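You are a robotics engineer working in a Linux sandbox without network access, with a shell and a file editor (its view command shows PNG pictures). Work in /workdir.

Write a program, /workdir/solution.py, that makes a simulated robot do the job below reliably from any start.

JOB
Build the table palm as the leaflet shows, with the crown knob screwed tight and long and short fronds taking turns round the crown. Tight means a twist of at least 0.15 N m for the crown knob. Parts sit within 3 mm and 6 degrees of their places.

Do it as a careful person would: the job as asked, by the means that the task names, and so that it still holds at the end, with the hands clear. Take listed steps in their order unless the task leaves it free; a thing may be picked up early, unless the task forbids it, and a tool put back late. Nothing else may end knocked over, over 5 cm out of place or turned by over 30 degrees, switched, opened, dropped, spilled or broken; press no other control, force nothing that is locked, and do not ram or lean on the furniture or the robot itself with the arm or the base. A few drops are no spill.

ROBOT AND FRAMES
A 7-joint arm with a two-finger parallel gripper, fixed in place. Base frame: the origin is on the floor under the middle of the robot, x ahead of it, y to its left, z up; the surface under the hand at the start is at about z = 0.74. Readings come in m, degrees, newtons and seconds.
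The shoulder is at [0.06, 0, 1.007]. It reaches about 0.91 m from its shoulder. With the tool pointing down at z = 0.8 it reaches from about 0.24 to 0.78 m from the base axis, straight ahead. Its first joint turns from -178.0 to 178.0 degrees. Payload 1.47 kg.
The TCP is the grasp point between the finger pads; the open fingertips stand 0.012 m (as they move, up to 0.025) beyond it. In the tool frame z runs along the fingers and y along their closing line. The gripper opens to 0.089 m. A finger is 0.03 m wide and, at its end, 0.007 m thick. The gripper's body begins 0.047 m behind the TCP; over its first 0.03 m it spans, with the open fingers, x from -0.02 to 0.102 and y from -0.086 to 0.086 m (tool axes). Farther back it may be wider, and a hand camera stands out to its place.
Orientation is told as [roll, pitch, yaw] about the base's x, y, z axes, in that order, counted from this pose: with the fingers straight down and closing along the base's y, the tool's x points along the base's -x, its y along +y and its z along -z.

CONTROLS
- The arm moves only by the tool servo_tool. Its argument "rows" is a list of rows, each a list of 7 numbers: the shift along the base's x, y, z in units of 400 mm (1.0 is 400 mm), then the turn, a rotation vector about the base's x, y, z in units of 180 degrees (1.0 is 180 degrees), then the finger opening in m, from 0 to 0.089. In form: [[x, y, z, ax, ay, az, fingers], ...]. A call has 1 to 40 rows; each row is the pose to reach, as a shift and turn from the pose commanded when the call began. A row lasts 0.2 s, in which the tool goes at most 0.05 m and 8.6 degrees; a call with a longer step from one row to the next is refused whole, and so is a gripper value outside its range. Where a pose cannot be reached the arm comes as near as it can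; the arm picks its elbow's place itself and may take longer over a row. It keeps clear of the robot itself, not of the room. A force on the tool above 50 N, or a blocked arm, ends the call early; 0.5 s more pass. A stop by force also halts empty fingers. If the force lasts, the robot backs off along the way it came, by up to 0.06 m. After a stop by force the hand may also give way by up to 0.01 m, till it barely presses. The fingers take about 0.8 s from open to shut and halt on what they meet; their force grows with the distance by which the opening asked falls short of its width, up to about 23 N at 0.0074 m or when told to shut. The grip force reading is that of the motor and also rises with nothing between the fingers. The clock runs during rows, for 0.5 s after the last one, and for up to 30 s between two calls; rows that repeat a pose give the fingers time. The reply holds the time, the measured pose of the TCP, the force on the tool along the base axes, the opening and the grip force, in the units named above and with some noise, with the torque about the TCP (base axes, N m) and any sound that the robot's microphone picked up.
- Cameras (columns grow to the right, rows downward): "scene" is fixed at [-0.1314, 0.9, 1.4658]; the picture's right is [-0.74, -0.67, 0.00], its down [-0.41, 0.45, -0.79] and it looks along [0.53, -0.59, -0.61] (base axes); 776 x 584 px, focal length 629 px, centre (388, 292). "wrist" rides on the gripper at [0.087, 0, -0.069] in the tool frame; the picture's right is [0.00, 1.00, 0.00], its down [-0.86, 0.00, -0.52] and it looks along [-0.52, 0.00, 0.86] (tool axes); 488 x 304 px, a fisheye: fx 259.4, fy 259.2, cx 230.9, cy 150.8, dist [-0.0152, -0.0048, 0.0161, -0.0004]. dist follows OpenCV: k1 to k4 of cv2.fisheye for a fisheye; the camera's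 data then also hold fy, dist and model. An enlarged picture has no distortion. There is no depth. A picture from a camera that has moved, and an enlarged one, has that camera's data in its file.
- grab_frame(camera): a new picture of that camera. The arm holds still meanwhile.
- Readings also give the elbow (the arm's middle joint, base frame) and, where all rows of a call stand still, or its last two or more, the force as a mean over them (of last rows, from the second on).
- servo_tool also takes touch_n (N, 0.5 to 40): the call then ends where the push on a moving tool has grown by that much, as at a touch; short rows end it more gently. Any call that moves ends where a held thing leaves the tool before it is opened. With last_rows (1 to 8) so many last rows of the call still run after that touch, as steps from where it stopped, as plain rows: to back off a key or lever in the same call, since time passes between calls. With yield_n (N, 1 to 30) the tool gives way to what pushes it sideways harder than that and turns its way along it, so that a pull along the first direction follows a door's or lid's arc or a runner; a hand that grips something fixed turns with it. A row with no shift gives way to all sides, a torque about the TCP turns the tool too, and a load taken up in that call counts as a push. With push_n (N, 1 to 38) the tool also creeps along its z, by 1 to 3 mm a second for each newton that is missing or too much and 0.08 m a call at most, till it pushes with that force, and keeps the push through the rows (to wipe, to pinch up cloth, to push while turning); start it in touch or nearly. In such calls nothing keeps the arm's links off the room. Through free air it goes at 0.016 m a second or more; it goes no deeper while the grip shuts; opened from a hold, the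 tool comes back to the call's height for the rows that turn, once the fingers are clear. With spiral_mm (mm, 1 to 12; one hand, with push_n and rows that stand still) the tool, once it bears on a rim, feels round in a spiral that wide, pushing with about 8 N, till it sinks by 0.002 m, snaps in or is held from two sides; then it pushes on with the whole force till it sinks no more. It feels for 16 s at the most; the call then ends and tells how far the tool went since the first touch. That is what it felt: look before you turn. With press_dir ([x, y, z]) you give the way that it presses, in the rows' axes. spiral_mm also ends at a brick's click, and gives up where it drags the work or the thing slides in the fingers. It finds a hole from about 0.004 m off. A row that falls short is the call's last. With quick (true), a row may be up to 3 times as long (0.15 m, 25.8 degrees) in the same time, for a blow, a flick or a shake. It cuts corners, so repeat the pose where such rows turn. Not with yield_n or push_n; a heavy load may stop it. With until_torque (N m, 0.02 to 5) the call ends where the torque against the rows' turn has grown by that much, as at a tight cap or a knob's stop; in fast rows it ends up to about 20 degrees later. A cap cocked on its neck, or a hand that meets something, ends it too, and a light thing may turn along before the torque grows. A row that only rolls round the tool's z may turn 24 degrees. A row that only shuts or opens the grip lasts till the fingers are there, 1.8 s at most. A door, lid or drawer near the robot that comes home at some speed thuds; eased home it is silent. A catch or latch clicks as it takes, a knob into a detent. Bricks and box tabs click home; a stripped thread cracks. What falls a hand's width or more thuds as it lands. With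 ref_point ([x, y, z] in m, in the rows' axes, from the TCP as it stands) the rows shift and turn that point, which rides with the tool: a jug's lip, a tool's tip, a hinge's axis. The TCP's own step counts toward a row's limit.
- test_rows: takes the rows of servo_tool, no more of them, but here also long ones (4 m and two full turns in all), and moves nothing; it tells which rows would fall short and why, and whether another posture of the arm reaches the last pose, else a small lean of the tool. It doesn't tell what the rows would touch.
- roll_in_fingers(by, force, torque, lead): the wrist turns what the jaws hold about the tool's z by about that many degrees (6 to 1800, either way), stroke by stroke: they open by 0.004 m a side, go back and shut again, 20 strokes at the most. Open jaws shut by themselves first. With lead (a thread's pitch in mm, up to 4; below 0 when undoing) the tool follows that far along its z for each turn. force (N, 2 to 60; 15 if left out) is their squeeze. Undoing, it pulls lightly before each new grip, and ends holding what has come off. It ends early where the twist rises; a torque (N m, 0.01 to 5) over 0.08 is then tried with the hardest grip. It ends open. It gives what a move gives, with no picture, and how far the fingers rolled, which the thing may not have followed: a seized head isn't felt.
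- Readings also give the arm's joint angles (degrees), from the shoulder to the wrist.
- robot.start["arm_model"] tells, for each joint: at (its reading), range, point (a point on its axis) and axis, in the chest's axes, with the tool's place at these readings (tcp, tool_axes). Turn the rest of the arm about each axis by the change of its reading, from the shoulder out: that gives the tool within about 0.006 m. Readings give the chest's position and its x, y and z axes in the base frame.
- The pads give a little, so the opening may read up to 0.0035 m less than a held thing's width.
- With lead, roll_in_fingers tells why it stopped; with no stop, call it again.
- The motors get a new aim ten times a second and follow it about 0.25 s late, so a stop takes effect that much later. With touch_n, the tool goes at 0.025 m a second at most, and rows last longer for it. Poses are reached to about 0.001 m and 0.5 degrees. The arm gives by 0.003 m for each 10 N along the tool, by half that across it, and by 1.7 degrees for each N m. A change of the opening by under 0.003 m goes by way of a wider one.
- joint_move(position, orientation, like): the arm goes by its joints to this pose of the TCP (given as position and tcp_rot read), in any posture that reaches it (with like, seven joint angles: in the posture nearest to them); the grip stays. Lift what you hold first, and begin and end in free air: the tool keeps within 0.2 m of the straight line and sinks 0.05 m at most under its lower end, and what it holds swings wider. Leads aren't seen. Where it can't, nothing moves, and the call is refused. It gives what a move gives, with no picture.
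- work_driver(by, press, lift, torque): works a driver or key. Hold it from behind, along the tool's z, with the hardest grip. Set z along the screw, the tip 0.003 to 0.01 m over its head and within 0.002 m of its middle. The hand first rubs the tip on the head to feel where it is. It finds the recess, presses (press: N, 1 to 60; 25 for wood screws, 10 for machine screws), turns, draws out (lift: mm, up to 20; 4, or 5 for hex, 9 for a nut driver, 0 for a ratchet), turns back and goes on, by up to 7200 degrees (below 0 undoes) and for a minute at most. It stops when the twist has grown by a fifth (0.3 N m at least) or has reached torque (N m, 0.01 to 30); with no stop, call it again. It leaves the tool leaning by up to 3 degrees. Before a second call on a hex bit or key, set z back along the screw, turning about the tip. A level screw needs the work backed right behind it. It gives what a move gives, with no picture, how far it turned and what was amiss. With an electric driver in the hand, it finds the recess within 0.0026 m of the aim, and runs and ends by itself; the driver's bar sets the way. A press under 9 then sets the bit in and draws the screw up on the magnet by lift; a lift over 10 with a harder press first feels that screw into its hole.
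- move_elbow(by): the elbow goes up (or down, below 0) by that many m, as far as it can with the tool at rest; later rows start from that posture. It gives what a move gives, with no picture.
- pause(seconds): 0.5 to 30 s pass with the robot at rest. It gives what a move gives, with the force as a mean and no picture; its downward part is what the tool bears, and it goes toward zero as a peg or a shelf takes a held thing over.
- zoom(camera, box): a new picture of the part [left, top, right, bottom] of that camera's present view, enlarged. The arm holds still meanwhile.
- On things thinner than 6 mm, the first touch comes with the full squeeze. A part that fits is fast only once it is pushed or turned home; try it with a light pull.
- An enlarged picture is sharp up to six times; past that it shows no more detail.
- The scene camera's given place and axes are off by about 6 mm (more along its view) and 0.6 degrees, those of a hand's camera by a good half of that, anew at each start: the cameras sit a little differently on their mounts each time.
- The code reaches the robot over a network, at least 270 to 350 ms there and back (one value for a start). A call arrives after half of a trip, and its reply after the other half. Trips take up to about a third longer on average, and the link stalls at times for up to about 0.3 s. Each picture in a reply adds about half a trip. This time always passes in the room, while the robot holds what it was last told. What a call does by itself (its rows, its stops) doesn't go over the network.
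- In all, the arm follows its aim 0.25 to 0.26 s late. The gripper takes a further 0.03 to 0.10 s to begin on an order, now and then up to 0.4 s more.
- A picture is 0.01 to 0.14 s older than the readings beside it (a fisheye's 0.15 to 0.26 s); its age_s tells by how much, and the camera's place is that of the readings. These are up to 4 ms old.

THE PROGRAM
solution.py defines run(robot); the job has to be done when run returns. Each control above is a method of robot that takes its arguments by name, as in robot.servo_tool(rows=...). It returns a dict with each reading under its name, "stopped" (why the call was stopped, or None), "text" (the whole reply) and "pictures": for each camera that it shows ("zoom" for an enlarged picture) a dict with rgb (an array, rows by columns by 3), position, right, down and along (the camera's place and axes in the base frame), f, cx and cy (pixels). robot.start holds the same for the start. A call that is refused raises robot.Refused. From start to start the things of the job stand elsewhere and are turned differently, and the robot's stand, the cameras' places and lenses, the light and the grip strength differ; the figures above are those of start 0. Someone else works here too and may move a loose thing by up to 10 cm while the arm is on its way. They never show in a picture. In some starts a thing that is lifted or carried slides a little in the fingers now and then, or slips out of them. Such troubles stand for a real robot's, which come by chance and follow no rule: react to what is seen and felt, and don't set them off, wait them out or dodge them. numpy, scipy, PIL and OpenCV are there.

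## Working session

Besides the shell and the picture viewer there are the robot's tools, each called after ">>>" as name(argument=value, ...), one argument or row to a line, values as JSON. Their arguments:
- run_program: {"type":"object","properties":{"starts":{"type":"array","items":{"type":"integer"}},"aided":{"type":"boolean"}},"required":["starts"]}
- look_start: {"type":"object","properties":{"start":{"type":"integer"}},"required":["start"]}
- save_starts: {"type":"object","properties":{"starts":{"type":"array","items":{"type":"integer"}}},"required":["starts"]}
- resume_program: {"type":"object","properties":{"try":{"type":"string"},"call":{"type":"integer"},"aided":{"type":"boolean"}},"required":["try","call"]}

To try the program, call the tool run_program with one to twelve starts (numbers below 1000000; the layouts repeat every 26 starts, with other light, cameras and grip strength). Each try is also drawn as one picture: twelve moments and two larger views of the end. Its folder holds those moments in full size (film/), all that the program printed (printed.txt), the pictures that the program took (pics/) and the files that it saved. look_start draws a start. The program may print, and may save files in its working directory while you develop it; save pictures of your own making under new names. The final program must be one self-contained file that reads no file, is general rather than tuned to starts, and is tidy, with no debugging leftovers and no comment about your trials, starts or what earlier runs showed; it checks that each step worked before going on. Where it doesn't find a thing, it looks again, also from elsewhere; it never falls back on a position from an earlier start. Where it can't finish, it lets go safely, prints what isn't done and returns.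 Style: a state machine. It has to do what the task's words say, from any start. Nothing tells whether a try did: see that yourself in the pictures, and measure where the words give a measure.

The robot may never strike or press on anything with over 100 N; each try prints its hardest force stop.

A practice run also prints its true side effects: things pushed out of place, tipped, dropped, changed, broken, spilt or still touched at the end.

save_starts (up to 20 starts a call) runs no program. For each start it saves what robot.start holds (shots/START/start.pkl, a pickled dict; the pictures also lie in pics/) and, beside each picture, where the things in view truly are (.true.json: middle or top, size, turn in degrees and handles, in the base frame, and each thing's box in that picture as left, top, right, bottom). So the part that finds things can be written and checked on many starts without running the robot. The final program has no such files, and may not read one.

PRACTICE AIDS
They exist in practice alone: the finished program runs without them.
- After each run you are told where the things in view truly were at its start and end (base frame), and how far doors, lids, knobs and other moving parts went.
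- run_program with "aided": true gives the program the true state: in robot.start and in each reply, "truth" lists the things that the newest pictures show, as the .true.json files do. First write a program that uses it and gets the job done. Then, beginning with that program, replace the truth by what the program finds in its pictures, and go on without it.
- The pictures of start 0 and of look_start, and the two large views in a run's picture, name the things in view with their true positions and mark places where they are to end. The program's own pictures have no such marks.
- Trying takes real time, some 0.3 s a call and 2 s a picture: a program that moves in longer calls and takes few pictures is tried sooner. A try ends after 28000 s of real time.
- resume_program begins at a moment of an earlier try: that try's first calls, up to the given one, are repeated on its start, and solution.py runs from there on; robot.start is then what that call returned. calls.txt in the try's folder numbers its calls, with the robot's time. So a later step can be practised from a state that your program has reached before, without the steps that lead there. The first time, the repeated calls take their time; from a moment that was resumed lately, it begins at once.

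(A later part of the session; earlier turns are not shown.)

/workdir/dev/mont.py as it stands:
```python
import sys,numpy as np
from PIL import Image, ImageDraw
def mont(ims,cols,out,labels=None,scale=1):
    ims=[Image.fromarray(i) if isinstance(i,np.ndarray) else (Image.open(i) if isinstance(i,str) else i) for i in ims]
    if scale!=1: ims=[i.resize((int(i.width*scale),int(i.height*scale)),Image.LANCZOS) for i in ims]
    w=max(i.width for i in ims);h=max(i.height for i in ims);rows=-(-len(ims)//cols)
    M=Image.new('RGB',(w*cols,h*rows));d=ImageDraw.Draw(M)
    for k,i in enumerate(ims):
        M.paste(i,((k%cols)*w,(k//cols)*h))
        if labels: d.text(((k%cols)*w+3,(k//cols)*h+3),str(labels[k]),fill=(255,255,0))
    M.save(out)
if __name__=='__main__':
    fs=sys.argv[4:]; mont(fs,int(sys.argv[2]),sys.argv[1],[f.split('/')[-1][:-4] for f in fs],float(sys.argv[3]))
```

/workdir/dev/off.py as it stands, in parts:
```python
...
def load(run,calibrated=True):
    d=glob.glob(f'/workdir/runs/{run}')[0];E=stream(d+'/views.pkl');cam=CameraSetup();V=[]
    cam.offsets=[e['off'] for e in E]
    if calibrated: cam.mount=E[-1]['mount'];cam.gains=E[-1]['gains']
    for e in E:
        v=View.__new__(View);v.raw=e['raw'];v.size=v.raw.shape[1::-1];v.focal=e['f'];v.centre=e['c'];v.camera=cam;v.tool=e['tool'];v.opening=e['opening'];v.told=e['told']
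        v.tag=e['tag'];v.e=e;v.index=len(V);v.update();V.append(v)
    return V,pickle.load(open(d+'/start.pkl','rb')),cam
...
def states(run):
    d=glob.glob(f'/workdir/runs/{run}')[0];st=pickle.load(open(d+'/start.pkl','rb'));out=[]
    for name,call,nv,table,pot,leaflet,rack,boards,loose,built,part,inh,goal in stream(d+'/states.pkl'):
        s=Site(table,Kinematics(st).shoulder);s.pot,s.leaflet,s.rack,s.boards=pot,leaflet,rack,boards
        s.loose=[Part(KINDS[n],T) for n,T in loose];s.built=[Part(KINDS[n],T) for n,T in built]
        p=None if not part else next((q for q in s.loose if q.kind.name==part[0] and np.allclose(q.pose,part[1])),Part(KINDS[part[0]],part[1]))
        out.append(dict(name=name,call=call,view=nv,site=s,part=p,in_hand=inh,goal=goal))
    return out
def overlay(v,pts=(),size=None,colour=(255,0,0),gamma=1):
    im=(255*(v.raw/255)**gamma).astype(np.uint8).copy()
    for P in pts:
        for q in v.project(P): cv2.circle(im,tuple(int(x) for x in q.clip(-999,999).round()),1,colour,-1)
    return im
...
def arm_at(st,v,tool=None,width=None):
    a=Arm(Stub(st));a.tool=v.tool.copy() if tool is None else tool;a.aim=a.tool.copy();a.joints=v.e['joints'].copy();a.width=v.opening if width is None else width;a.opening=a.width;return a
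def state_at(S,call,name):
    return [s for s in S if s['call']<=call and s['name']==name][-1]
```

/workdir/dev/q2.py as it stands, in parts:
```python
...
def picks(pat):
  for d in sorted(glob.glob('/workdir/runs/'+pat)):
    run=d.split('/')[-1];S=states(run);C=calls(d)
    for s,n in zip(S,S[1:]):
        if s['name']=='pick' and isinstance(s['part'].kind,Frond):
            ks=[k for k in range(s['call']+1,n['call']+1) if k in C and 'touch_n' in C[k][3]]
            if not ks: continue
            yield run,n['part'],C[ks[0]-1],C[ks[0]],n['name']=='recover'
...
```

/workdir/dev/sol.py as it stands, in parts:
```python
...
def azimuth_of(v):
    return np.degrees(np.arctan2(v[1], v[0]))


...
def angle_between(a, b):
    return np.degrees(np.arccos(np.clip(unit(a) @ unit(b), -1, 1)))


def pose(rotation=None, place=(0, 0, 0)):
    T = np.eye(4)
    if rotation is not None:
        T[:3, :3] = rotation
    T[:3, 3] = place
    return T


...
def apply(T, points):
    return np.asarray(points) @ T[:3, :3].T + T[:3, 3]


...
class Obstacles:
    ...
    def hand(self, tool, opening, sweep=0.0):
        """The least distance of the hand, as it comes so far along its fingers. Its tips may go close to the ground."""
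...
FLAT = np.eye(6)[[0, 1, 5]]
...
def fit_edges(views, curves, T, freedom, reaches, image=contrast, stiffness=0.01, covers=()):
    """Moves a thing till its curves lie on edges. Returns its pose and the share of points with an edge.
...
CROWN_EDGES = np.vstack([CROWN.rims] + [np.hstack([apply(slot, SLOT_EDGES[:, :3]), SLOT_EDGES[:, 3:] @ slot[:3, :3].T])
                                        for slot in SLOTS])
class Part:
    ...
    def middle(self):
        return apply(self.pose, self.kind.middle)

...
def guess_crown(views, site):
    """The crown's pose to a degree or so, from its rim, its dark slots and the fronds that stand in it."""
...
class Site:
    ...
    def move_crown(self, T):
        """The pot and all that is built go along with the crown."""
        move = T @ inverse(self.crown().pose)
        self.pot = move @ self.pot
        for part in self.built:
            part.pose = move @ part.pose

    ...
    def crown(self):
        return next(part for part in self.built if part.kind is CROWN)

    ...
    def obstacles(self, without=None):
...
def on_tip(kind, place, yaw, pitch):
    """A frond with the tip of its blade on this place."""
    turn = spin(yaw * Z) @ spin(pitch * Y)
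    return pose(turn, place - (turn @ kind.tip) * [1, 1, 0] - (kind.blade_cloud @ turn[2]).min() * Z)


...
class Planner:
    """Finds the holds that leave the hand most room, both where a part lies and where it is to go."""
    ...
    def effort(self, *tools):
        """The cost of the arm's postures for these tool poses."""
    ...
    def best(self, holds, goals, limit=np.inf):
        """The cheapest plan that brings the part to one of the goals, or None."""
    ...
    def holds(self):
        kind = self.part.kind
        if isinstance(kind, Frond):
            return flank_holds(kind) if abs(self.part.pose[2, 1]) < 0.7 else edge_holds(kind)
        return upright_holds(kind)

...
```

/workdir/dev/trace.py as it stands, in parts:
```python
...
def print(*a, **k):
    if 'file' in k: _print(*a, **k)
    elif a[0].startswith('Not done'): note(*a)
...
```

```bash
cd /workdir; cat > dev/q5.py <<'EOF'
from off import *
V,st,cam=load('014_start4');S=states('014_start4')
for call in (683,705):
  s=state_at(S,call,'pick');site,part=s['site'],s['part'];arm=arm_at(st,V[s['view']-1]);P=Planner(arm,site,part,[]);kind=part.kind
  pk=P.picks(P.holds());L=lambda h:round(np.degrees(np.arctan2(h.grasp[0,2],-h.grasp[2,2])))
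  print(part.pose[:3,:3].round(2),len(pk));best={}
  for c,o,h in pk: best.setdefault((L(h),int(np.sign(h.grasp[1,1]))),(round(c,1),round(angle_between((part.pose@h.grasp)[:3,2],-Z)),h))
  g=on_tip(kind,np.array([0.4,0.3,0.748]),45,kind.belly_pitch+64)
  for k in sorted(best):
    h=best[k][2];T=g@h.grasp;print(k,best[k][:2],'goal tilt',round(angle_between(T[:3,2],-Z)),round(P.obstacles.hand(T,0.016,0.055),3),P.effort(part.pose@h.grasp))
print(g[:3,3],apply(g,kind.tip))
EOF
cd dev; python q5.py
```

```text
[[-0.48  0.83 -0.27]
 [ 0.82  0.54  0.2 ]
 [ 0.31 -0.13 -0.94]] 51
(-180, -1) (np.float64(5.5), 20) goal tilt 105 0.016 0.40845299416076514
(-180, 1) (np.float64(5.5), 20) goal tilt 105 -0.023 1.2494787892522574
(-170, -1) (np.float64(2.4), 11) goal tilt 115 -0.009 0.36396100270115106
(-170, 1) (np.float64(2.4), 11) goal tilt 115 -0.031 1.1475131766896751
(-160, -1) (np.float64(2.3), 7) goal tilt 125 -0.039 0.5086890585987431
(-160, 1) (np.float64(2.3), 7) goal tilt 125 -0.04 1.1863973666286143
(-150, -1) (np.float64(2.4), 14) goal tilt 135 -0.071 0.7645638370745531
(-150, 1) (np.float64(2.4), 14) goal tilt 135 -0.071 1.278771326741429
(160, 1) (np.float64(19.7), 39) goal tilt 85 0.011 inf
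(170, -1) (np.float64(12.0), 29) goal tilt 95 0.03 0.47221493430412764
(170, 1) (np.float64(12.0), 29) goal tilt 95 -0.006 1.331026443012333
[[ 0.25  0.97 -0.04]
 [ 0.91 -0.22  0.34]
 [ 0.32 -0.12 -0.94]] 51
(-180, -1) (np.float64(5.6), 20) goal tilt 105 0.016 0.9615710762648736
(-180, 1) (np.float64(5.6), 20) goal tilt 105 -0.023 0.8268569595042667
(-170, -1) (np.float64(2.4), 11) goal tilt 115 -0.009 1.1113022896383355
(-170, 1) (np.float64(2.4), 11) goal tilt 115 -0.031 0.5960929602365386
(-160, -1) (np.float64(2.3), 7) goal tilt 125 -0.039 1.1731400702162809
(-160, 1) (np.float64(2.3), 7) goal tilt 125 -0.04 0.4051853084449257
(-150, -1) (np.float64(2.5), 13) goal tilt 135 -0.071 1.213571233699813
(-150, 1) (np.float64(2.5), 13) goal tilt 135 -0.071 0.2968648158120705
(-140, -1) (np.float64(4.1), 22) goal tilt 145 -0.088 1.2826532651308131
(-140, 1) (np.float64(4.1), 22) goal tilt 145 -0.088 0.27887603632318275
(-130, -1) (np.float64(14.9), 32) goal tilt 155 -0.102 1.3254139536729923
(170, -1) (np.float64(14.5), 30) goal tilt 95 0.03 0.6036377073617831
(170, 1) (np.float64(14.5), 30) goal tilt 95 -0.006 0.9159525260897649
[0.3682 0.2682 0.8661] [0.4    0.3    0.7503]
```

```bash
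cd /workdir; awk '/^\[68[7-9] /{f=1} f' runs/014_start11/notes.txt | grep -vE ">> (choose|recover|inspect|pick)|width|map |refit|met some" | sed -E 's/ +/ /g; s/\| truth//; s/np.float64//g; s/array//' | cut -c1-150 | head -30; grep crownfit runs/014_start11/notes.txt | head -9 | sed -E 's/ +/ /g; s/\| truth//; s/np.float64//g; s/array//' | cut -c1-110; cat > dev/q6.py <<'EOF'
from off import *
ims=[];lab=[]
V,st,cam=load('014_start11');S=states('014_start11');s=state_at(S,803,'plant');c=s['site'].crown()
ims.append(cv2.resize(overlay(V[154],[apply(c.pose,CROWN_EDGES[:,:3])]),(380,380)))
V,st,cam=load('014_start8');S=states('014_start8');s=state_at(S,850,'measure_crown');site=s['site'];vs=V[144:147];site.move_crown(guess_crown(vs,site));c=site.crown()
print(azimuth_of(c.pose[:3,0]),c.pose[:3,3])
above=[b for p in site.built if p.middle[2]>c.middle[2] for b in p.bodies]
print(fit_edges(vs,CROWN_EDGES,c.pose,FLAT,(0.002,0.001,0.0007),stiffness=0.05,covers=above))
for v in vs[:2]: ims.append(cv2.resize(overlay(v,[apply(c.pose,CROWN_EDGES[:,:3])]),(380,380)))
mont(ims,3,'/tmp/a.png')
EOF
cd dev; python q6.py
```

```text
[427 v84] crownfit (([0., 0., 0.]), (-1.5), '  d[ 0.3 -0.7 -0.1] yaw-68 tilt0', 'my yaw', (-22.5))
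[470 v93] crownfit (([-0.6, -0.6, 0. ]), (-0.2), '  d[-0.3 -1.3 -0.1] yaw-68 tilt0', 'my yaw', (-22.7))
[488 v96] crownfit (([0.3, 0.1, 0. ]), (-0.2), '  d[ 0.6 -0.6 -0.1] yaw-68 tilt0', 'my yaw', (-22.8))
[511 v100] crownfit (([-1., -1., 0.]), (0.8), '  d[-0.4 -1.6 -0.1] yaw-68 tilt0', 'my yaw', (-22.0))
[529 v103] crownfit (([-0.5, -0.3, 0. ]), (0.2), '  d[ 0.1 -0.9 -0.1] yaw-68 tilt0', 'my yaw', (-22.5))
[552 v107] crownfit None
[577 v110] crownfit (([0.3, 0.1, 0. ]), (0.2), '  d[ 0.4 -0.8 -0.1] yaw-68 tilt0', 'my yaw', (-22.4))
[616 v117] crownfit (([0.3, 1.1, 0. ]), (-0.1), '  d[ 0.7 0.4 -0.1] yaw-68 tilt0', 'my yaw', (-22.5))
[638 v120] crownfit (([0. , 0.1, 0. ]), (-0.4), '  d[ 0.4 -0.7 -0.1] yaw-68 tilt0', 'my yaw', (-22.8))
-72.87784867261456 [0.5164 0.2358 0.9278]
(array([[ 0.3186,  0.9479,  0.    ,  0.5165],
       [-0.9479,  0.3186, -0.    ,  0.2357],
       [ 0.    ,  0.    ,  1.    ,  0.9278],
       [ 0.    ,  0.    ,  0.    ,  1.    ]]), np.float64(0.41114058355437666))
```

View /tmp/a.png

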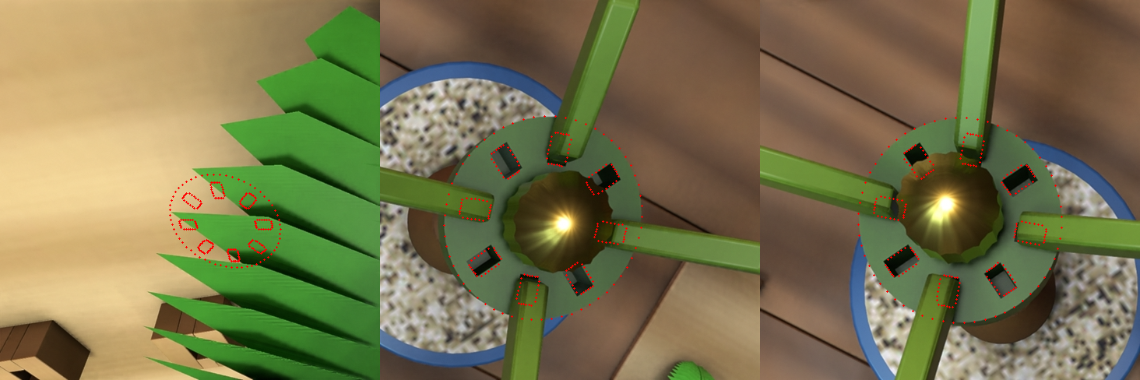

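```bash
cd /workdir; awk '/^\[69[0-9] /{f=1} f' runs/014_start11/notes.txt | grep -vE ">> (choose|recover|inspect|pick)|width|map |refit|met some" | sed -E 's/ +/ /g; s/\| truth//; s/np.float64//g; s/array//' | cut -c1-150 | head -22; sed -n 797,810p runs/014_start11/calls.log | cut -c1-150;  cat > dev/q6.py <<'EOF'
from off import *
V,st,cam=load('014_start11');S=states('014_start11');s=state_at(S,803,'plant');c=s['site'].crown();print(c.pose[:3,3],len(V));v=V[154];print(v.eye,v.tool[:3,3],v.e['target'],v.e['n'],v.raw.shape,v.focal)
EOF
cd dev; python q6.py
```

```text
[694 v134] plan plant cost 20.3 tilt 37/40 tip [22. 0. 22.] x [0.8 0. 0.6] goal [444.6 74.5 949.9] yaw-113 tilt0.0
[704 v135] >> plant short frond t 1264.0
[707 v136] crownfit (([-0.9, 0.1, 0. ]), (0.2), '  d[-0.5 -0.6 -0.1] yaw-68 tilt0', 'my yaw', (-22.5))
[710 v137] inhand [ 3.6 1.1 -1.7] [ 0. -0.6 -0. ]  d[-0.7 -1. 0.9] yaw-113 tilt1
[716 v137] press 3 True part at [443.2 75.5 952.1] off [-1.3 1. 8.2] F [-0.9 -0.6 0.9]
[717 v137] press 10 True part at [443.3 75.6 952.1] off [0.1 0.1 8.2] F [-0.2 0. 1. ]
[720 v137] >> check_frond short frond t 1288.8
[726 v139] crownfit (([-0.7, -0. , 0. ]), (0.1), '  d[-0.3 -0.8 -0.1] yaw-68 tilt0', 'my yaw', (-22.7))
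[726 v139] planted q0.96 [ 0.5 -0. 2. ] [0.4 3.5 0.5]  d[1. 1.4 2. ] yaw-113 tilt3
[732 v141] plan plant cost 9.0 tilt 14/10 tip [ 8. 0. 19.] x [ 1. 0. -0.2] goal [470.5 85.4 949.9] yaw-23 tilt0.0
[746 v144] plan plant cost 10.3 tilt 6/10 tip [20. 0. 19.] x [-1. 0. -0.2] goal [432.9 101.1 949.9] yaw157 tilt0.0
[760 v147] plan plant cost 10.3 tilt 17/20 tip [21. 0. 20.] x [0.9 0. 0.3] goal [470.5 85.4 949.9] yaw-23 tilt0.0
[774 v150] plan plant cost 16.2 tilt 36/40 tip [22. 0. 22.] x [-0.8 0. -0.6] goal [432.9 101.1 949.9] yaw157 tilt0.0
[788 v153] plan plant cost 18.7 tilt 15/10 tip [ 8. 0. 19.] x [ 1. 0. -0.2] goal [470.5 85.4 949.9] yaw-23 tilt0.0
[800 v154] >> plant short frond t 1438.3
[803 v155] crownfit None
[803 v155] knobfit [ -4.4 -16.3 0. ] 0.01 0.25 
[803 v155] pot None
[803 v155] !! plant Lost the palm is not where it was
[803 v155] >> give_up short frond t 1443.0
[803 v155] Not done: short frond, short frond, short frond
[807 v155] >> finish short frond t 1450.6
797 pick servo_tool {'rows': 2} t 1433.1 [0.4674, -0.2075, 0.8112] [0.8, -15.0, 179.7] F [-1.1, -0.5, -0.2] M [0.0, 0.02, 0.04] w 0.0239 0.5  ["joints
798 pick servo_tool {'rows': 2} t 1434.9 [0.4667, -0.208, 0.8116] [0.9, -15.0, 179.8] F [-1.58, -0.23, 0.1] M [-0.04, 0.02, 0.02] w 0.008 27.5  ["join
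799 pick servo_tool {'rows': 4} t 1436.5 [0.4676, -0.2085, 0.8362] [0.7, -15.2, 179.8] F [-0.2, -0.6, -3.7] M [-0.04, -0.13, 0.0] w 0.008 27.8  ["join
800 pick servo_tool {'rows': 1} t 1438.3 [0.4687, -0.2091, 0.8608] [0.9, -15.3, 179.8] F [-0.5, -0.9, -4.7] M [-0.1, -0.11, -0.03] w 0.008 27.8  ["joi
801 plant servo_tool {'rows': 14} t 1442.0 [0.4515, 0.0054, 1.103] [0.0, -10.2, 157.4] F [-1.1, -1.3, -2.1] M [-0.12, -0.01, 0.07] w 0.008 28.1  ["joi
802 plant servo_tool {'rows': 1} t 1443.0 [0.4518, 0.0052, 1.1033] [-0.1, -10.2, 157.4] F [-0.08, -2.15, -2.28] M [-0.13, 0.02, 0.09] w 0.008 27.9  ["
803 plant zoom {'camera': 'wrist', 'box': [66, 22, 235, 191]} t None None None F None M None w None None  
804 give_up servo_tool {'rows': 40, 'touch_n': 2} t 1446.1 [0.4539, 0.0069, 1.0761] [-0.3, -10.1, 157.3] F [2.4, -1.0, -0.1] M [-0.04, -0.02, 0.0] w 0
805 give_up servo_tool {'rows': 2} t 1447.5 [0.4529, 0.0065, 1.0746] [-0.2, -10.1, 157.3] F [0.14, -0.12, -0.22] M [0.0, 0.03, 0.04] w 0.0196 0.1  ["j
806 give_up servo_tool {'rows': 3} t 1449.6 [0.4528, 0.0081, 1.0949] [-0.2, -10.1, 157.3] F [0.5, 0.8, -1.0] M [0.01, -0.01, 0.03] w 0.0196 0.1  ["joi
807 give_up servo_tool {'rows': 1} t 1450.6 [0.4545, 0.0072, 1.1328] [-0.2, -10.0, 157.2] F [0.3, 0.1, -0.9] M [0.01, 0.02, 0.03] w 0.0196 0.1  ["join
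808 finish servo_tool {'rows': 7} t 1452.9 [0.3808, -0.2006, 1.1222] [0.2, -0.2, 148.4] F [0.0, 0.1, 0.4] M [-0.01, 0.0, -0.01] w 0.0196 0.3  ["joints
809 finish servo_tool {'rows': 1} t 1453.9 [0.381, -0.2004, 1.1223] [0.2, -0.1, 148.4] F [-0.27, -0.17, 0.11] M [0.0, -0.01, -0.03] w 0.0196 0.0  ["jo
810 finish servo_tool {'rows': 2} t 1455.0 [0.3845, -0.1987, 1.1194] [-0.3, 0.1, 148.4] F [0.5, 0.1, 0.1] M [0.01, 0.0, 0.01] w 0.0196 0.0  ["joints a
[0.4517 0.0932 0.9279] 155
[ 0.5419 -0.0293  1.1556] [0.4518 0.0052 1.1033] [0.4517 0.0932 0.9389] 803 (488, 488, 3) 574.3
```

```bash
cd /workdir; ls runs/014_start11/film; python dev/mont.py /tmp/a.png 2 0.7 $(ls runs/014_start11/film/* | tail -2); grep -h "pick servo_tool {'rows': 4}" runs/014_start*/calls.log | sed -E 's/.* F \[([^]]*)\].*w ([0-9.]+) .*/\1 \2/' | awk -F'[, ]+' '$4<0.013{printf "%s ", $3}'
```

```text
00_0s.png
01_34s.png
02_76s.png
03_141s.png
04_201s.png
05_285s.png
06_438s.png
07_676s.png
08_910s.png
09_1066s.png
10_1253s.png
11_1455s.png
0.1 -0.4 0.1 0.1 -0.2 0.9 -0.2 -0.2 0.8 -3.7 -0.1 -0.9 -0.2 0.7 -1.9 1.0 -0.3 -0.4 0.3 0.0 -0.6 0.4 0.1 -1.3 0.2 0.4 -0.3 0.5 -0.5 -0.6 -0.4 0.1 0.0 -0.6 1.0 0.3 -0.2 -0.2 -0.4 0.1 0.8 -1.1 -1.0 0.4 0.1 -0.3 -0.2 0.4 0.7 0.2 0.6 -0.9 -0.8 0.2 1.6 0.0 -0.6 -0.1 -0.5 0.2 1.0 0.0 
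```

View /tmp/a.png

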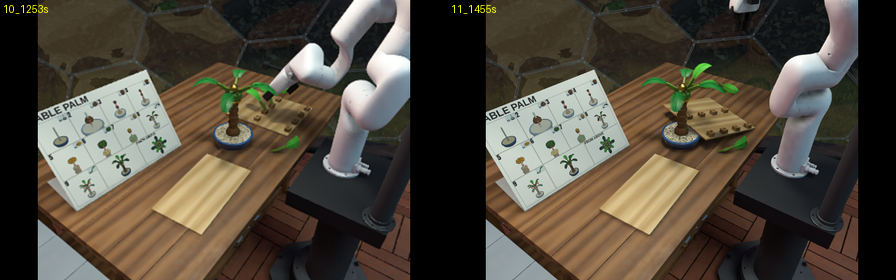

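```bash
cd /workdir; ls; wc -l src/*.py; ls dev runs | head -100
```

```text
dev
pics
runs
shots
solution.py
src
start0
   264 src/a_core.py
    93 src/b_view.py
   221 src/c_fit.py
   139 src/d_find.py
   340 src/e_parts.py
   108 src/f_site.py
   205 src/g_plan.py
   238 src/h_arm.py
   466 src/i_job.py
  2074 total
dev:
a.txt
b.txt
build.py
c2.py
cal0.py
cal1.py
col.py
core0.py
dbg.py
ed.py
ext.py
fm.py
fr_long_24.npy
fr_long_26.npy
fr_short_24.npy
fr_short_26.npy
frfit.py
inst.pkl
inst_long.pkl
inst_short.pkl
kin1.py
kin2.py
l.txt
l4.txt
lib0.py
lint.py
mont.py
mounts.pkl
off.py
pix.npy
pk.npy
q1.py
q2.py
q3.py
q4.py
q5.py
q6.py
rectlib.py
s.txt
s4.txt
scene0.pkl
scene1.pkl
scene10.pkl
scene11.pkl
scene12.pkl
scene2.pkl
scene3.pkl
scene4.pkl
scene5.pkl
scene6.pkl
scene8.pkl
scene9.pkl
shape_long_24.npy
shape_long_25.npy
shape_long_26.npy
shape_short_24.npy
site0.pkl
site1.pkl
site10.pkl
site11.pkl
site12.pkl
site2.pkl
site3.pkl
site4.pkl
site5.pkl
site6.pkl
site8.pkl
site9.pkl
sol.py
t1.py
t10.py
t11.py
t12.py
t13.py
t14.py
t2.py
t3.py
t4.py
t5.py
t6.py
t7.py
t8.py
t9.py
trace.py
v1.py
v2.py
v3.py
x_collect.py
x_probe.py

runs:
002_start9
003_start0
004_start0
005_start0
006_start0
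007_start1
008_start0
009_start11
```

```bash
cd /workdir; cat src/a_core.py src/b_view.py
```

```text
"""Builds the table palm: trunk, coconut ring, crown, knob, then the long and the short fronds.

Lengths are in metres and angles in degrees. A pose is a 4 x 4 matrix in the base frame.
"""
import functools
import itertools

import cv2
import numpy as np
from scipy.optimize import least_squares
from scipy.spatial import cKDTree
from scipy.spatial.transform import Rotation


class Trouble(Exception):
    """A step did not work; the state machine retries it."""


class Lost(Trouble):
    """Something is not where it was; the state machine looks over the whole table again."""


# ---------------------------------------------------------------- poses

X, Y, Z = np.eye(3)
TOOL_DOWN = np.diag([-1.0, 1.0, -1.0])


def unit(v):
    v = np.asarray(v, float)
    return v / np.maximum(np.linalg.norm(v, axis=-1, keepdims=True), 1e-12)


def heading(azimuth, rise=0.0):
    a, r = np.radians([azimuth, rise])
    return np.array([np.cos(a) * np.cos(r), np.sin(a) * np.cos(r), np.sin(r)])


def azimuth_of(v):
    return np.degrees(np.arctan2(v[1], v[0]))


def wrap(angle):
    return (angle + 180.0) % 360.0 - 180.0


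def angle_between(a, b):
    return np.degrees(np.arccos(np.clip(unit(a) @ unit(b), -1, 1)))


def pose(rotation=None, place=(0, 0, 0)):
    T = np.eye(4)
    if rotation is not None:
        T[:3, :3] = rotation
    T[:3, 3] = place
    return T


def spin(rotvec):
    return cv2.Rodrigues(np.radians(np.asarray(rotvec, float)))[0]


def rotvec_of(rotation):
    return Rotation.from_matrix(rotation).as_rotvec(degrees=True)


def frame(z, x):
    """The rotation with this z axis whose x axis is nearest to x."""
    z = unit(z)
    x = unit(x - z * (x @ z))
    return np.column_stack([x, np.cross(z, x), z])


def upright(T, place):
    """The pose T set straight by the least turn and brought to this place."""
    axis = np.cross(T[:3, 2], Z)
    return pose(spin(angle_between(T[:3, 2], Z) * unit(axis)) @ T[:3, :3], place)


def inverse(T):
    return pose(T[:3, :3].T, -T[:3, :3].T @ T[:3, 3])


def apply(T, points):
    return np.asarray(points) @ T[:3, :3].T + T[:3, 3]


def shifted(T, by):
    return pose(T[:3, :3], T[:3, 3] + by)


def gap(A, B):
    """The distance and the angle between two poses."""
    cosine = (np.trace(A[:3, :3].T @ B[:3, :3]) - 1) / 2
    return np.linalg.norm(A[:3, 3] - B[:3, 3]), np.degrees(np.arccos(np.clip(cosine, -1, 1)))


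def blend(A, B, share):
    turn = spin(share * rotvec_of(B[:3, :3] @ A[:3, :3].T))
    return pose(turn @ A[:3, :3], A[:3, 3] + share * (B[:3, 3] - A[:3, 3]))


def circle(radius, z=0.0, count=48):
    a = np.linspace(0, 2 * np.pi, count, endpoint=False)
    return np.column_stack([radius * np.cos(a), radius * np.sin(a), np.full(count, z)])


def grid(xs, ys, zs):
    return np.stack(np.meshgrid(xs, ys, zs, indexing="ij"), -1).reshape(-1, 3).astype(float)


# ---------------------------------------------------------------- the arm and the hand

CAMERA = pose(frame(np.array([-0.5171, 0, 0.8559]), Y), [0.0867, 0, -0.0691])
WIDE_OPEN = 0.089


def finger_tip(opening):
    """How far the fingertips stand beyond the TCP."""
    return np.interp(opening, [0, 0.02, 0.036, 0.055, 0.075, 0.089], [0.025, 0.0247, 0.0236, 0.021, 0.0165, 0.012])


@functools.lru_cache(256)
def hand_boxes(opening):
    """The hand as boxes in the tool frame: their lower corners and their upper corners."""
    h, tip = opening / 2, finger_tip(opening)
    finger = [(0.015, h, h + 0.007, tip - 0.039, tip),
              (0.008, h + 0.007, h + 0.014, tip - 0.040, tip - 0.007),
              (0.014, h + 0.004, h + 0.018, tip - 0.072, tip - 0.039),
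              (0.009, h + 0.018, h + 0.028, tip - 0.072, tip - 0.046),
              (0.009, h + 0.028, h + 0.040, tip - 0.080, tip - 0.055),
              (0.007, 0.040, 0.054 + 0.375 * opening, -0.085, tip - 0.060)]
    body = [(-0.022, 0.031, 0.051, -0.078, -0.047), (-0.030, 0.035, 0.051, -0.115, -0.078),
            (-0.040, 0.040, 0.052, -0.200, -0.115), (-0.057, -0.030, 0.017, -0.120, -0.079),
            (0.035, 0.080, 0.008, -0.125, -0.084), (0.074, 0.103, 0.016, -0.098, -0.060)]
    boxes = [((-x, y0, z0), (x, y1, z1)) for x, a, b, z0, z1 in finger for y0, y1 in ((a, b), (-b, -a))]
    boxes += [((x0, -y, z0), (x1, y, z1)) for x0, x1, y, z0, z1 in body]
    return np.array(boxes).transpose(1, 0, 2)


@functools.lru_cache(256)
def hand_corners(opening):
    low, high = hand_boxes(opening)
    return low[:, None] + grid((0, 1), (0, 1), (0, 1)) * (high - low)[:, None]


class Kinematics:
    """The arm's joints, as the robot describes them at the start."""

    def __init__(self, start):
        model = start["arm_model"]
        chest = pose(np.array(start["chest axes"]).T, start["chest position"])
        self.zero = np.array(model["at"])
        self.low, self.high = np.array(model["range"]).T + [[4], [-4]]
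        self.points = apply(chest, model["point"])
        self.axes = unit(np.array(model["axis"]) @ chest[:3, :3].T)
        self.home = chest @ pose(np.array(model["tool_axes"]).T, model["tcp"])
        self.home[:3, :3] = frame(self.home[:3, 2], self.home[:3, 0])
        self.shoulder = self.points[1]

    def forward(self, joints):
        """The tool's pose, and a point on each joint's axis with that axis."""
        R, t = np.eye(3), np.zeros(3)
        points, axes = np.empty((7, 3)), np.empty((7, 3))
        for i, change in enumerate(joints - self.zero):
            points[i], axes[i] = R @ self.points[i] + t, R @ self.axes[i]
            R = R @ spin(self.axes[i] * change)
            t = points[i] - R @ self.points[i]
        return pose(R, t) @ self.home, points, axes

    def solve(self, goal, seed, relax=0.0):
        """Joints near the seed that reach the goal, or None. relax draws the elbow upright."""
        joints = np.array(seed, float)
        for count in range(40):
            T, points, axes = self.forward(joints)
            turn = cv2.Rodrigues(goal[:3, :3] @ T[:3, :3].T)[0].ravel()
            error = np.r_[goal[:3, 3] - T[:3, 3], 0.3 * turn]
            pull = relax if count < 10 else 0.0
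            if not pull and np.linalg.norm(error) < 2e-4:
                return joints
            J = np.vstack([np.cross(axes, T[:3, 3] - points).T, 0.3 * axes.T])
            wish = -pull * np.radians(joints) * [0, 0, 1, 0, 0.3, 0, 0]
            step = np.degrees(wish + J.T @ np.linalg.solve(J @ J.T + 1e-4 * np.eye(6), error - J @ wish))
            joints += step * min(1.0, 25 / max(np.abs(step).max(), 1e-9))
            joints[:6] = np.clip(joints[:6], self.low[:6], self.high[:6])
        return None

    def posture(self, goal):
        """A natural posture for the goal, elbow up and the wrist within its range, or None."""
        bearing = azimuth_of(goal[:3, 3] - self.shoulder)
        for swing in (0, 35, -35):
            seed = np.array([bearing - swing, 0, swing, 120, 0, 60, 0.0])
            level = self.forward(seed)[0]
            seed[6] = azimuth_of(level[:3, :3].T @ frame(level[:3, 2], goal[:3, 0])[:, 0])
            joints = self.solve(goal, seed, relax=0.0 if swing else 0.4)
            if joints is None:
                return None
            joints[6] = wrap(joints[6])
            if self.low[6] < joints[6] < self.high[6]:
                return joints
        return None

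    def strain(self, joints):
        """0 for a comfortable posture, rising to about 1 at the end of a joint or with the arm stretched out."""
        room = np.minimum(joints - self.low, self.high - joints).min()
        return max(1 - room / 15, 0) + max(1 - joints[3] / 35, 0)

    def is_easy(self, goal):
        joints = self.posture(goal)
        return joints is not None and self.strain(joints) < 0.9

    def links(self, joints):
        """Centres of balls that cover the arm from the elbow to the wrist. Near its base the arm minds itself."""
        points = self.forward(joints)[1]
        balls = np.vstack([np.linspace(points[3], points[4], 7), np.linspace(points[4], points[6], 3)[1:]])
        return balls[np.linalg.norm(balls[:, :2] - self.shoulder[:2], axis=1) > 0.165]


class Obstacles:
    """Points to keep clear of, each with a margin of its own.

    floor gives the height of the ground under points; canopy gives a height that is safe even if things were moved.
    """
    LINK_RADIUS = 0.058

    def __init__(self, clouds, floor, canopy):
        self.points = np.vstack([points for points, _ in clouds])
        self.margins = np.concatenate([np.zeros(len(points)) + margin for points, margin in clouds])
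        self.tree = cKDTree(self.points)
        self.floor, self.canopy = floor, canopy

    def within(self, centre, radius):
        near = np.linalg.norm(self.points - centre, axis=1) < radius
        return Obstacles([(self.points[near], self.margins[near]), (centre[None] - Z, 0.0)], self.floor, self.canopy)

    def hand(self, tool, opening, sweep=0.0):
        """The least distance of the hand, as it comes so far along its fingers. Its tips may go close to the ground."""
        corners = apply(tool, hand_corners(opening).reshape(-1, 3))
        heights = corners[:, 2] - self.floor(corners)
        clear = min(heights[16:].min(), max(heights[:16].min(), 6 * heights[:16].min() - 0.003), 0.03)
        x, y, z = np.float32(tool[:3, :3].T @ (self.points - tool[:3, 3]).T)
        y = np.abs(y)
        near = (z < 0.055) & (z > -0.29) & (y < 0.11) & (x < 0.135) & (x > -0.09) & ((z < -0.015) | (np.abs(x) < 0.045))
        if clear > 0 and near.any():
            low, high = hand_boxes(opening)
            low, high = np.float32(low - sweep * Z)[high[:, 1] > 0], np.float32(high)[high[:, 1] > 0]
            beyond = [np.maximum(low[:, [i]] - v[near], v[near] - high[:, [i]]) for i, v in enumerate((x, y, z))]
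            distance = np.sqrt(sum(np.maximum(b, 0) ** 2 for b in beyond)) + np.minimum(np.maximum.reduce(beyond), 0)
            clear = min(clear, (distance.min(0) - self.margins[near]).min())
        return clear

    def cloud(self, points, radius=0.0):
        distance, nearest = self.tree.query(points, distance_upper_bound=radius + 0.06)
        distance -= np.append(self.margins, 0)[nearest]
        return np.minimum(distance, points[:, 2] - self.floor(points)).min(initial=1.0) - radius

    def hides(self, eye, target, radius):
        """The share of a ball round the target that things between it and the eye cover."""
        depth = np.linalg.norm(target - eye)
        local = (self.points - eye) @ frame(target - eye, X + 0.1 * Y)
        local = local[(local[:, 2] > 0.02) & (local[:, 2] < depth - 0.035)]
        seen = local[:, :2] * depth / local[:, 2:]
        cells = np.floor(seen[np.linalg.norm(seen, axis=1) < radius] / radius * 3)
        return len(np.unique(cells, axis=0)) / 32


# ---------------------------------------------------------------- pictures

class CameraSetup:
    """How the wrist camera really sits on its mount, and the gains that take out its colour cast."""

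    def __init__(self):
        self.mount = np.eye(4)
        self.gains = np.ones(3, np.float32)
        self.offsets = []

    def place(self, picture, tool):
        """The pose of an enlarged picture in the frame that the tool's readings are given in."""
        self.offsets.append(np.array(picture["position"]) - apply(tool, CAMERA[:3, 3]))
        return pose(frame(np.array(picture["along"]), np.array(picture["right"])), picture["position"])


class View:
    """An undistorted picture with the pose of its camera and of the hand."""

    def __init__(self, picture, camera, tool, opening):
        self.raw = np.asarray(picture["rgb"])[..., :3]
        self.size = self.raw.shape[1::-1]
        self.focal = picture["f"]
        self.centre = np.array([picture["cx"], picture["cy"]]) - 0.5
        self.camera, self.tool, self.opening = camera, tool.copy(), opening
        self.told = camera.place(picture, tool)
        self.update()

    def update(self):
        """Takes on the camera's present calibration."""
        told = shifted(self.told, -np.median(self.camera.offsets, axis=0))
        body = pose(self.tool[:3, :3] @ CAMERA[:3, :3], told[:3, 3])
        self.pose = body @ self.camera.mount @ inverse(body) @ told
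        self.eye = self.pose[:3, 3]
        self.cache = {}

    def cached(self, name, make):
        if name not in self.cache:
            self.cache[name] = make()
        return self.cache[name]

    def project(self, points):
        local = (np.asarray(points) - self.eye) @ self.pose[:3, :3]
        return local[..., :2] / np.maximum(local[..., 2:], 0.005) * self.focal + self.centre

    def rays(self, pixels):
        flat = (np.asarray(pixels, float) - self.centre) / self.focal
        return unit(np.concatenate([flat, np.ones(flat.shape[:-1] + (1,))], -1) @ self.pose[:3, :3].T)

    def on_level(self, pixels, z):
        rays = self.rays(pixels)
        return self.eye + rays * (z - self.eye[2]) / np.minimum(rays[..., 2:], -1e-3)

    def plan(self, image, corner, step, size):
        """The image as it falls on a level plane: columns run along x from the corner, rows along y."""
        lens = np.array([[self.focal, 0, self.centre[0]], [0, self.focal, self.centre[1]], [0, 0, 1]])
        warp = lens @ self.pose[:3, :3].T @ np.column_stack([step * X, step * Y, np.array(corner) - self.eye])
        return cv2.warpPerspective(image, warp, tuple(size), flags=cv2.WARP_INVERSE_MAP | cv2.INTER_LINEAR)

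    def sample(self, image, pixels):
        flat = np.float32(pixels).reshape(1, -1, 2)
        parts = [cv2.remap(image, flat[:, i:i + 30000], None, cv2.INTER_LINEAR)[0] for i in range(0, flat.shape[1], 30000)]
        return np.concatenate(parts).reshape(np.shape(pixels)[:-1] + image.shape[2:])

    def draw(self, hulls, grow=0):
        """A mask of what these convex bodies cover."""
        mask = np.zeros(self.size[::-1], np.uint8)
        if len(hulls):
            points, ends = np.vstack(hulls), np.cumsum([0] + [len(hull) for hull in hulls])
            pixels = self.project(points).clip(-9999, 9999).round().astype(np.int32)
            ahead = np.maximum.reduceat((points - self.eye) @ self.pose[:3, 2], ends[:-1]) > 0.01
            for first, last in zip(ends[:-1][ahead], ends[1:][ahead]):
                cv2.fillConvexPoly(mask, cv2.convexHull(pixels[first:last]), 1)
        return cv2.dilate(mask, np.ones((2 * grow + 1,) * 2, np.uint8)) > 0

    @property
    def rgb(self):
        return self.cached("rgb", lambda: cv2.GaussianBlur(self.raw.astype(np.float32), (0, 0), 0.6) * self.camera.gains)

    @property
    def free(self):
        """1 where the hand is not in the way."""
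        return self.cached("free", lambda: np.float32(~self.draw(apply(self.tool, hand_corners(self.opening)[:16]), 3)))

    @property
    def tint(self):
        """Green against red and green against blue, as logarithms."""
        def make():
            red, green, blue = cv2.split(np.log(self.rgb + 6))
            return green - red, green - blue
        return self.cached("tint", make)
```

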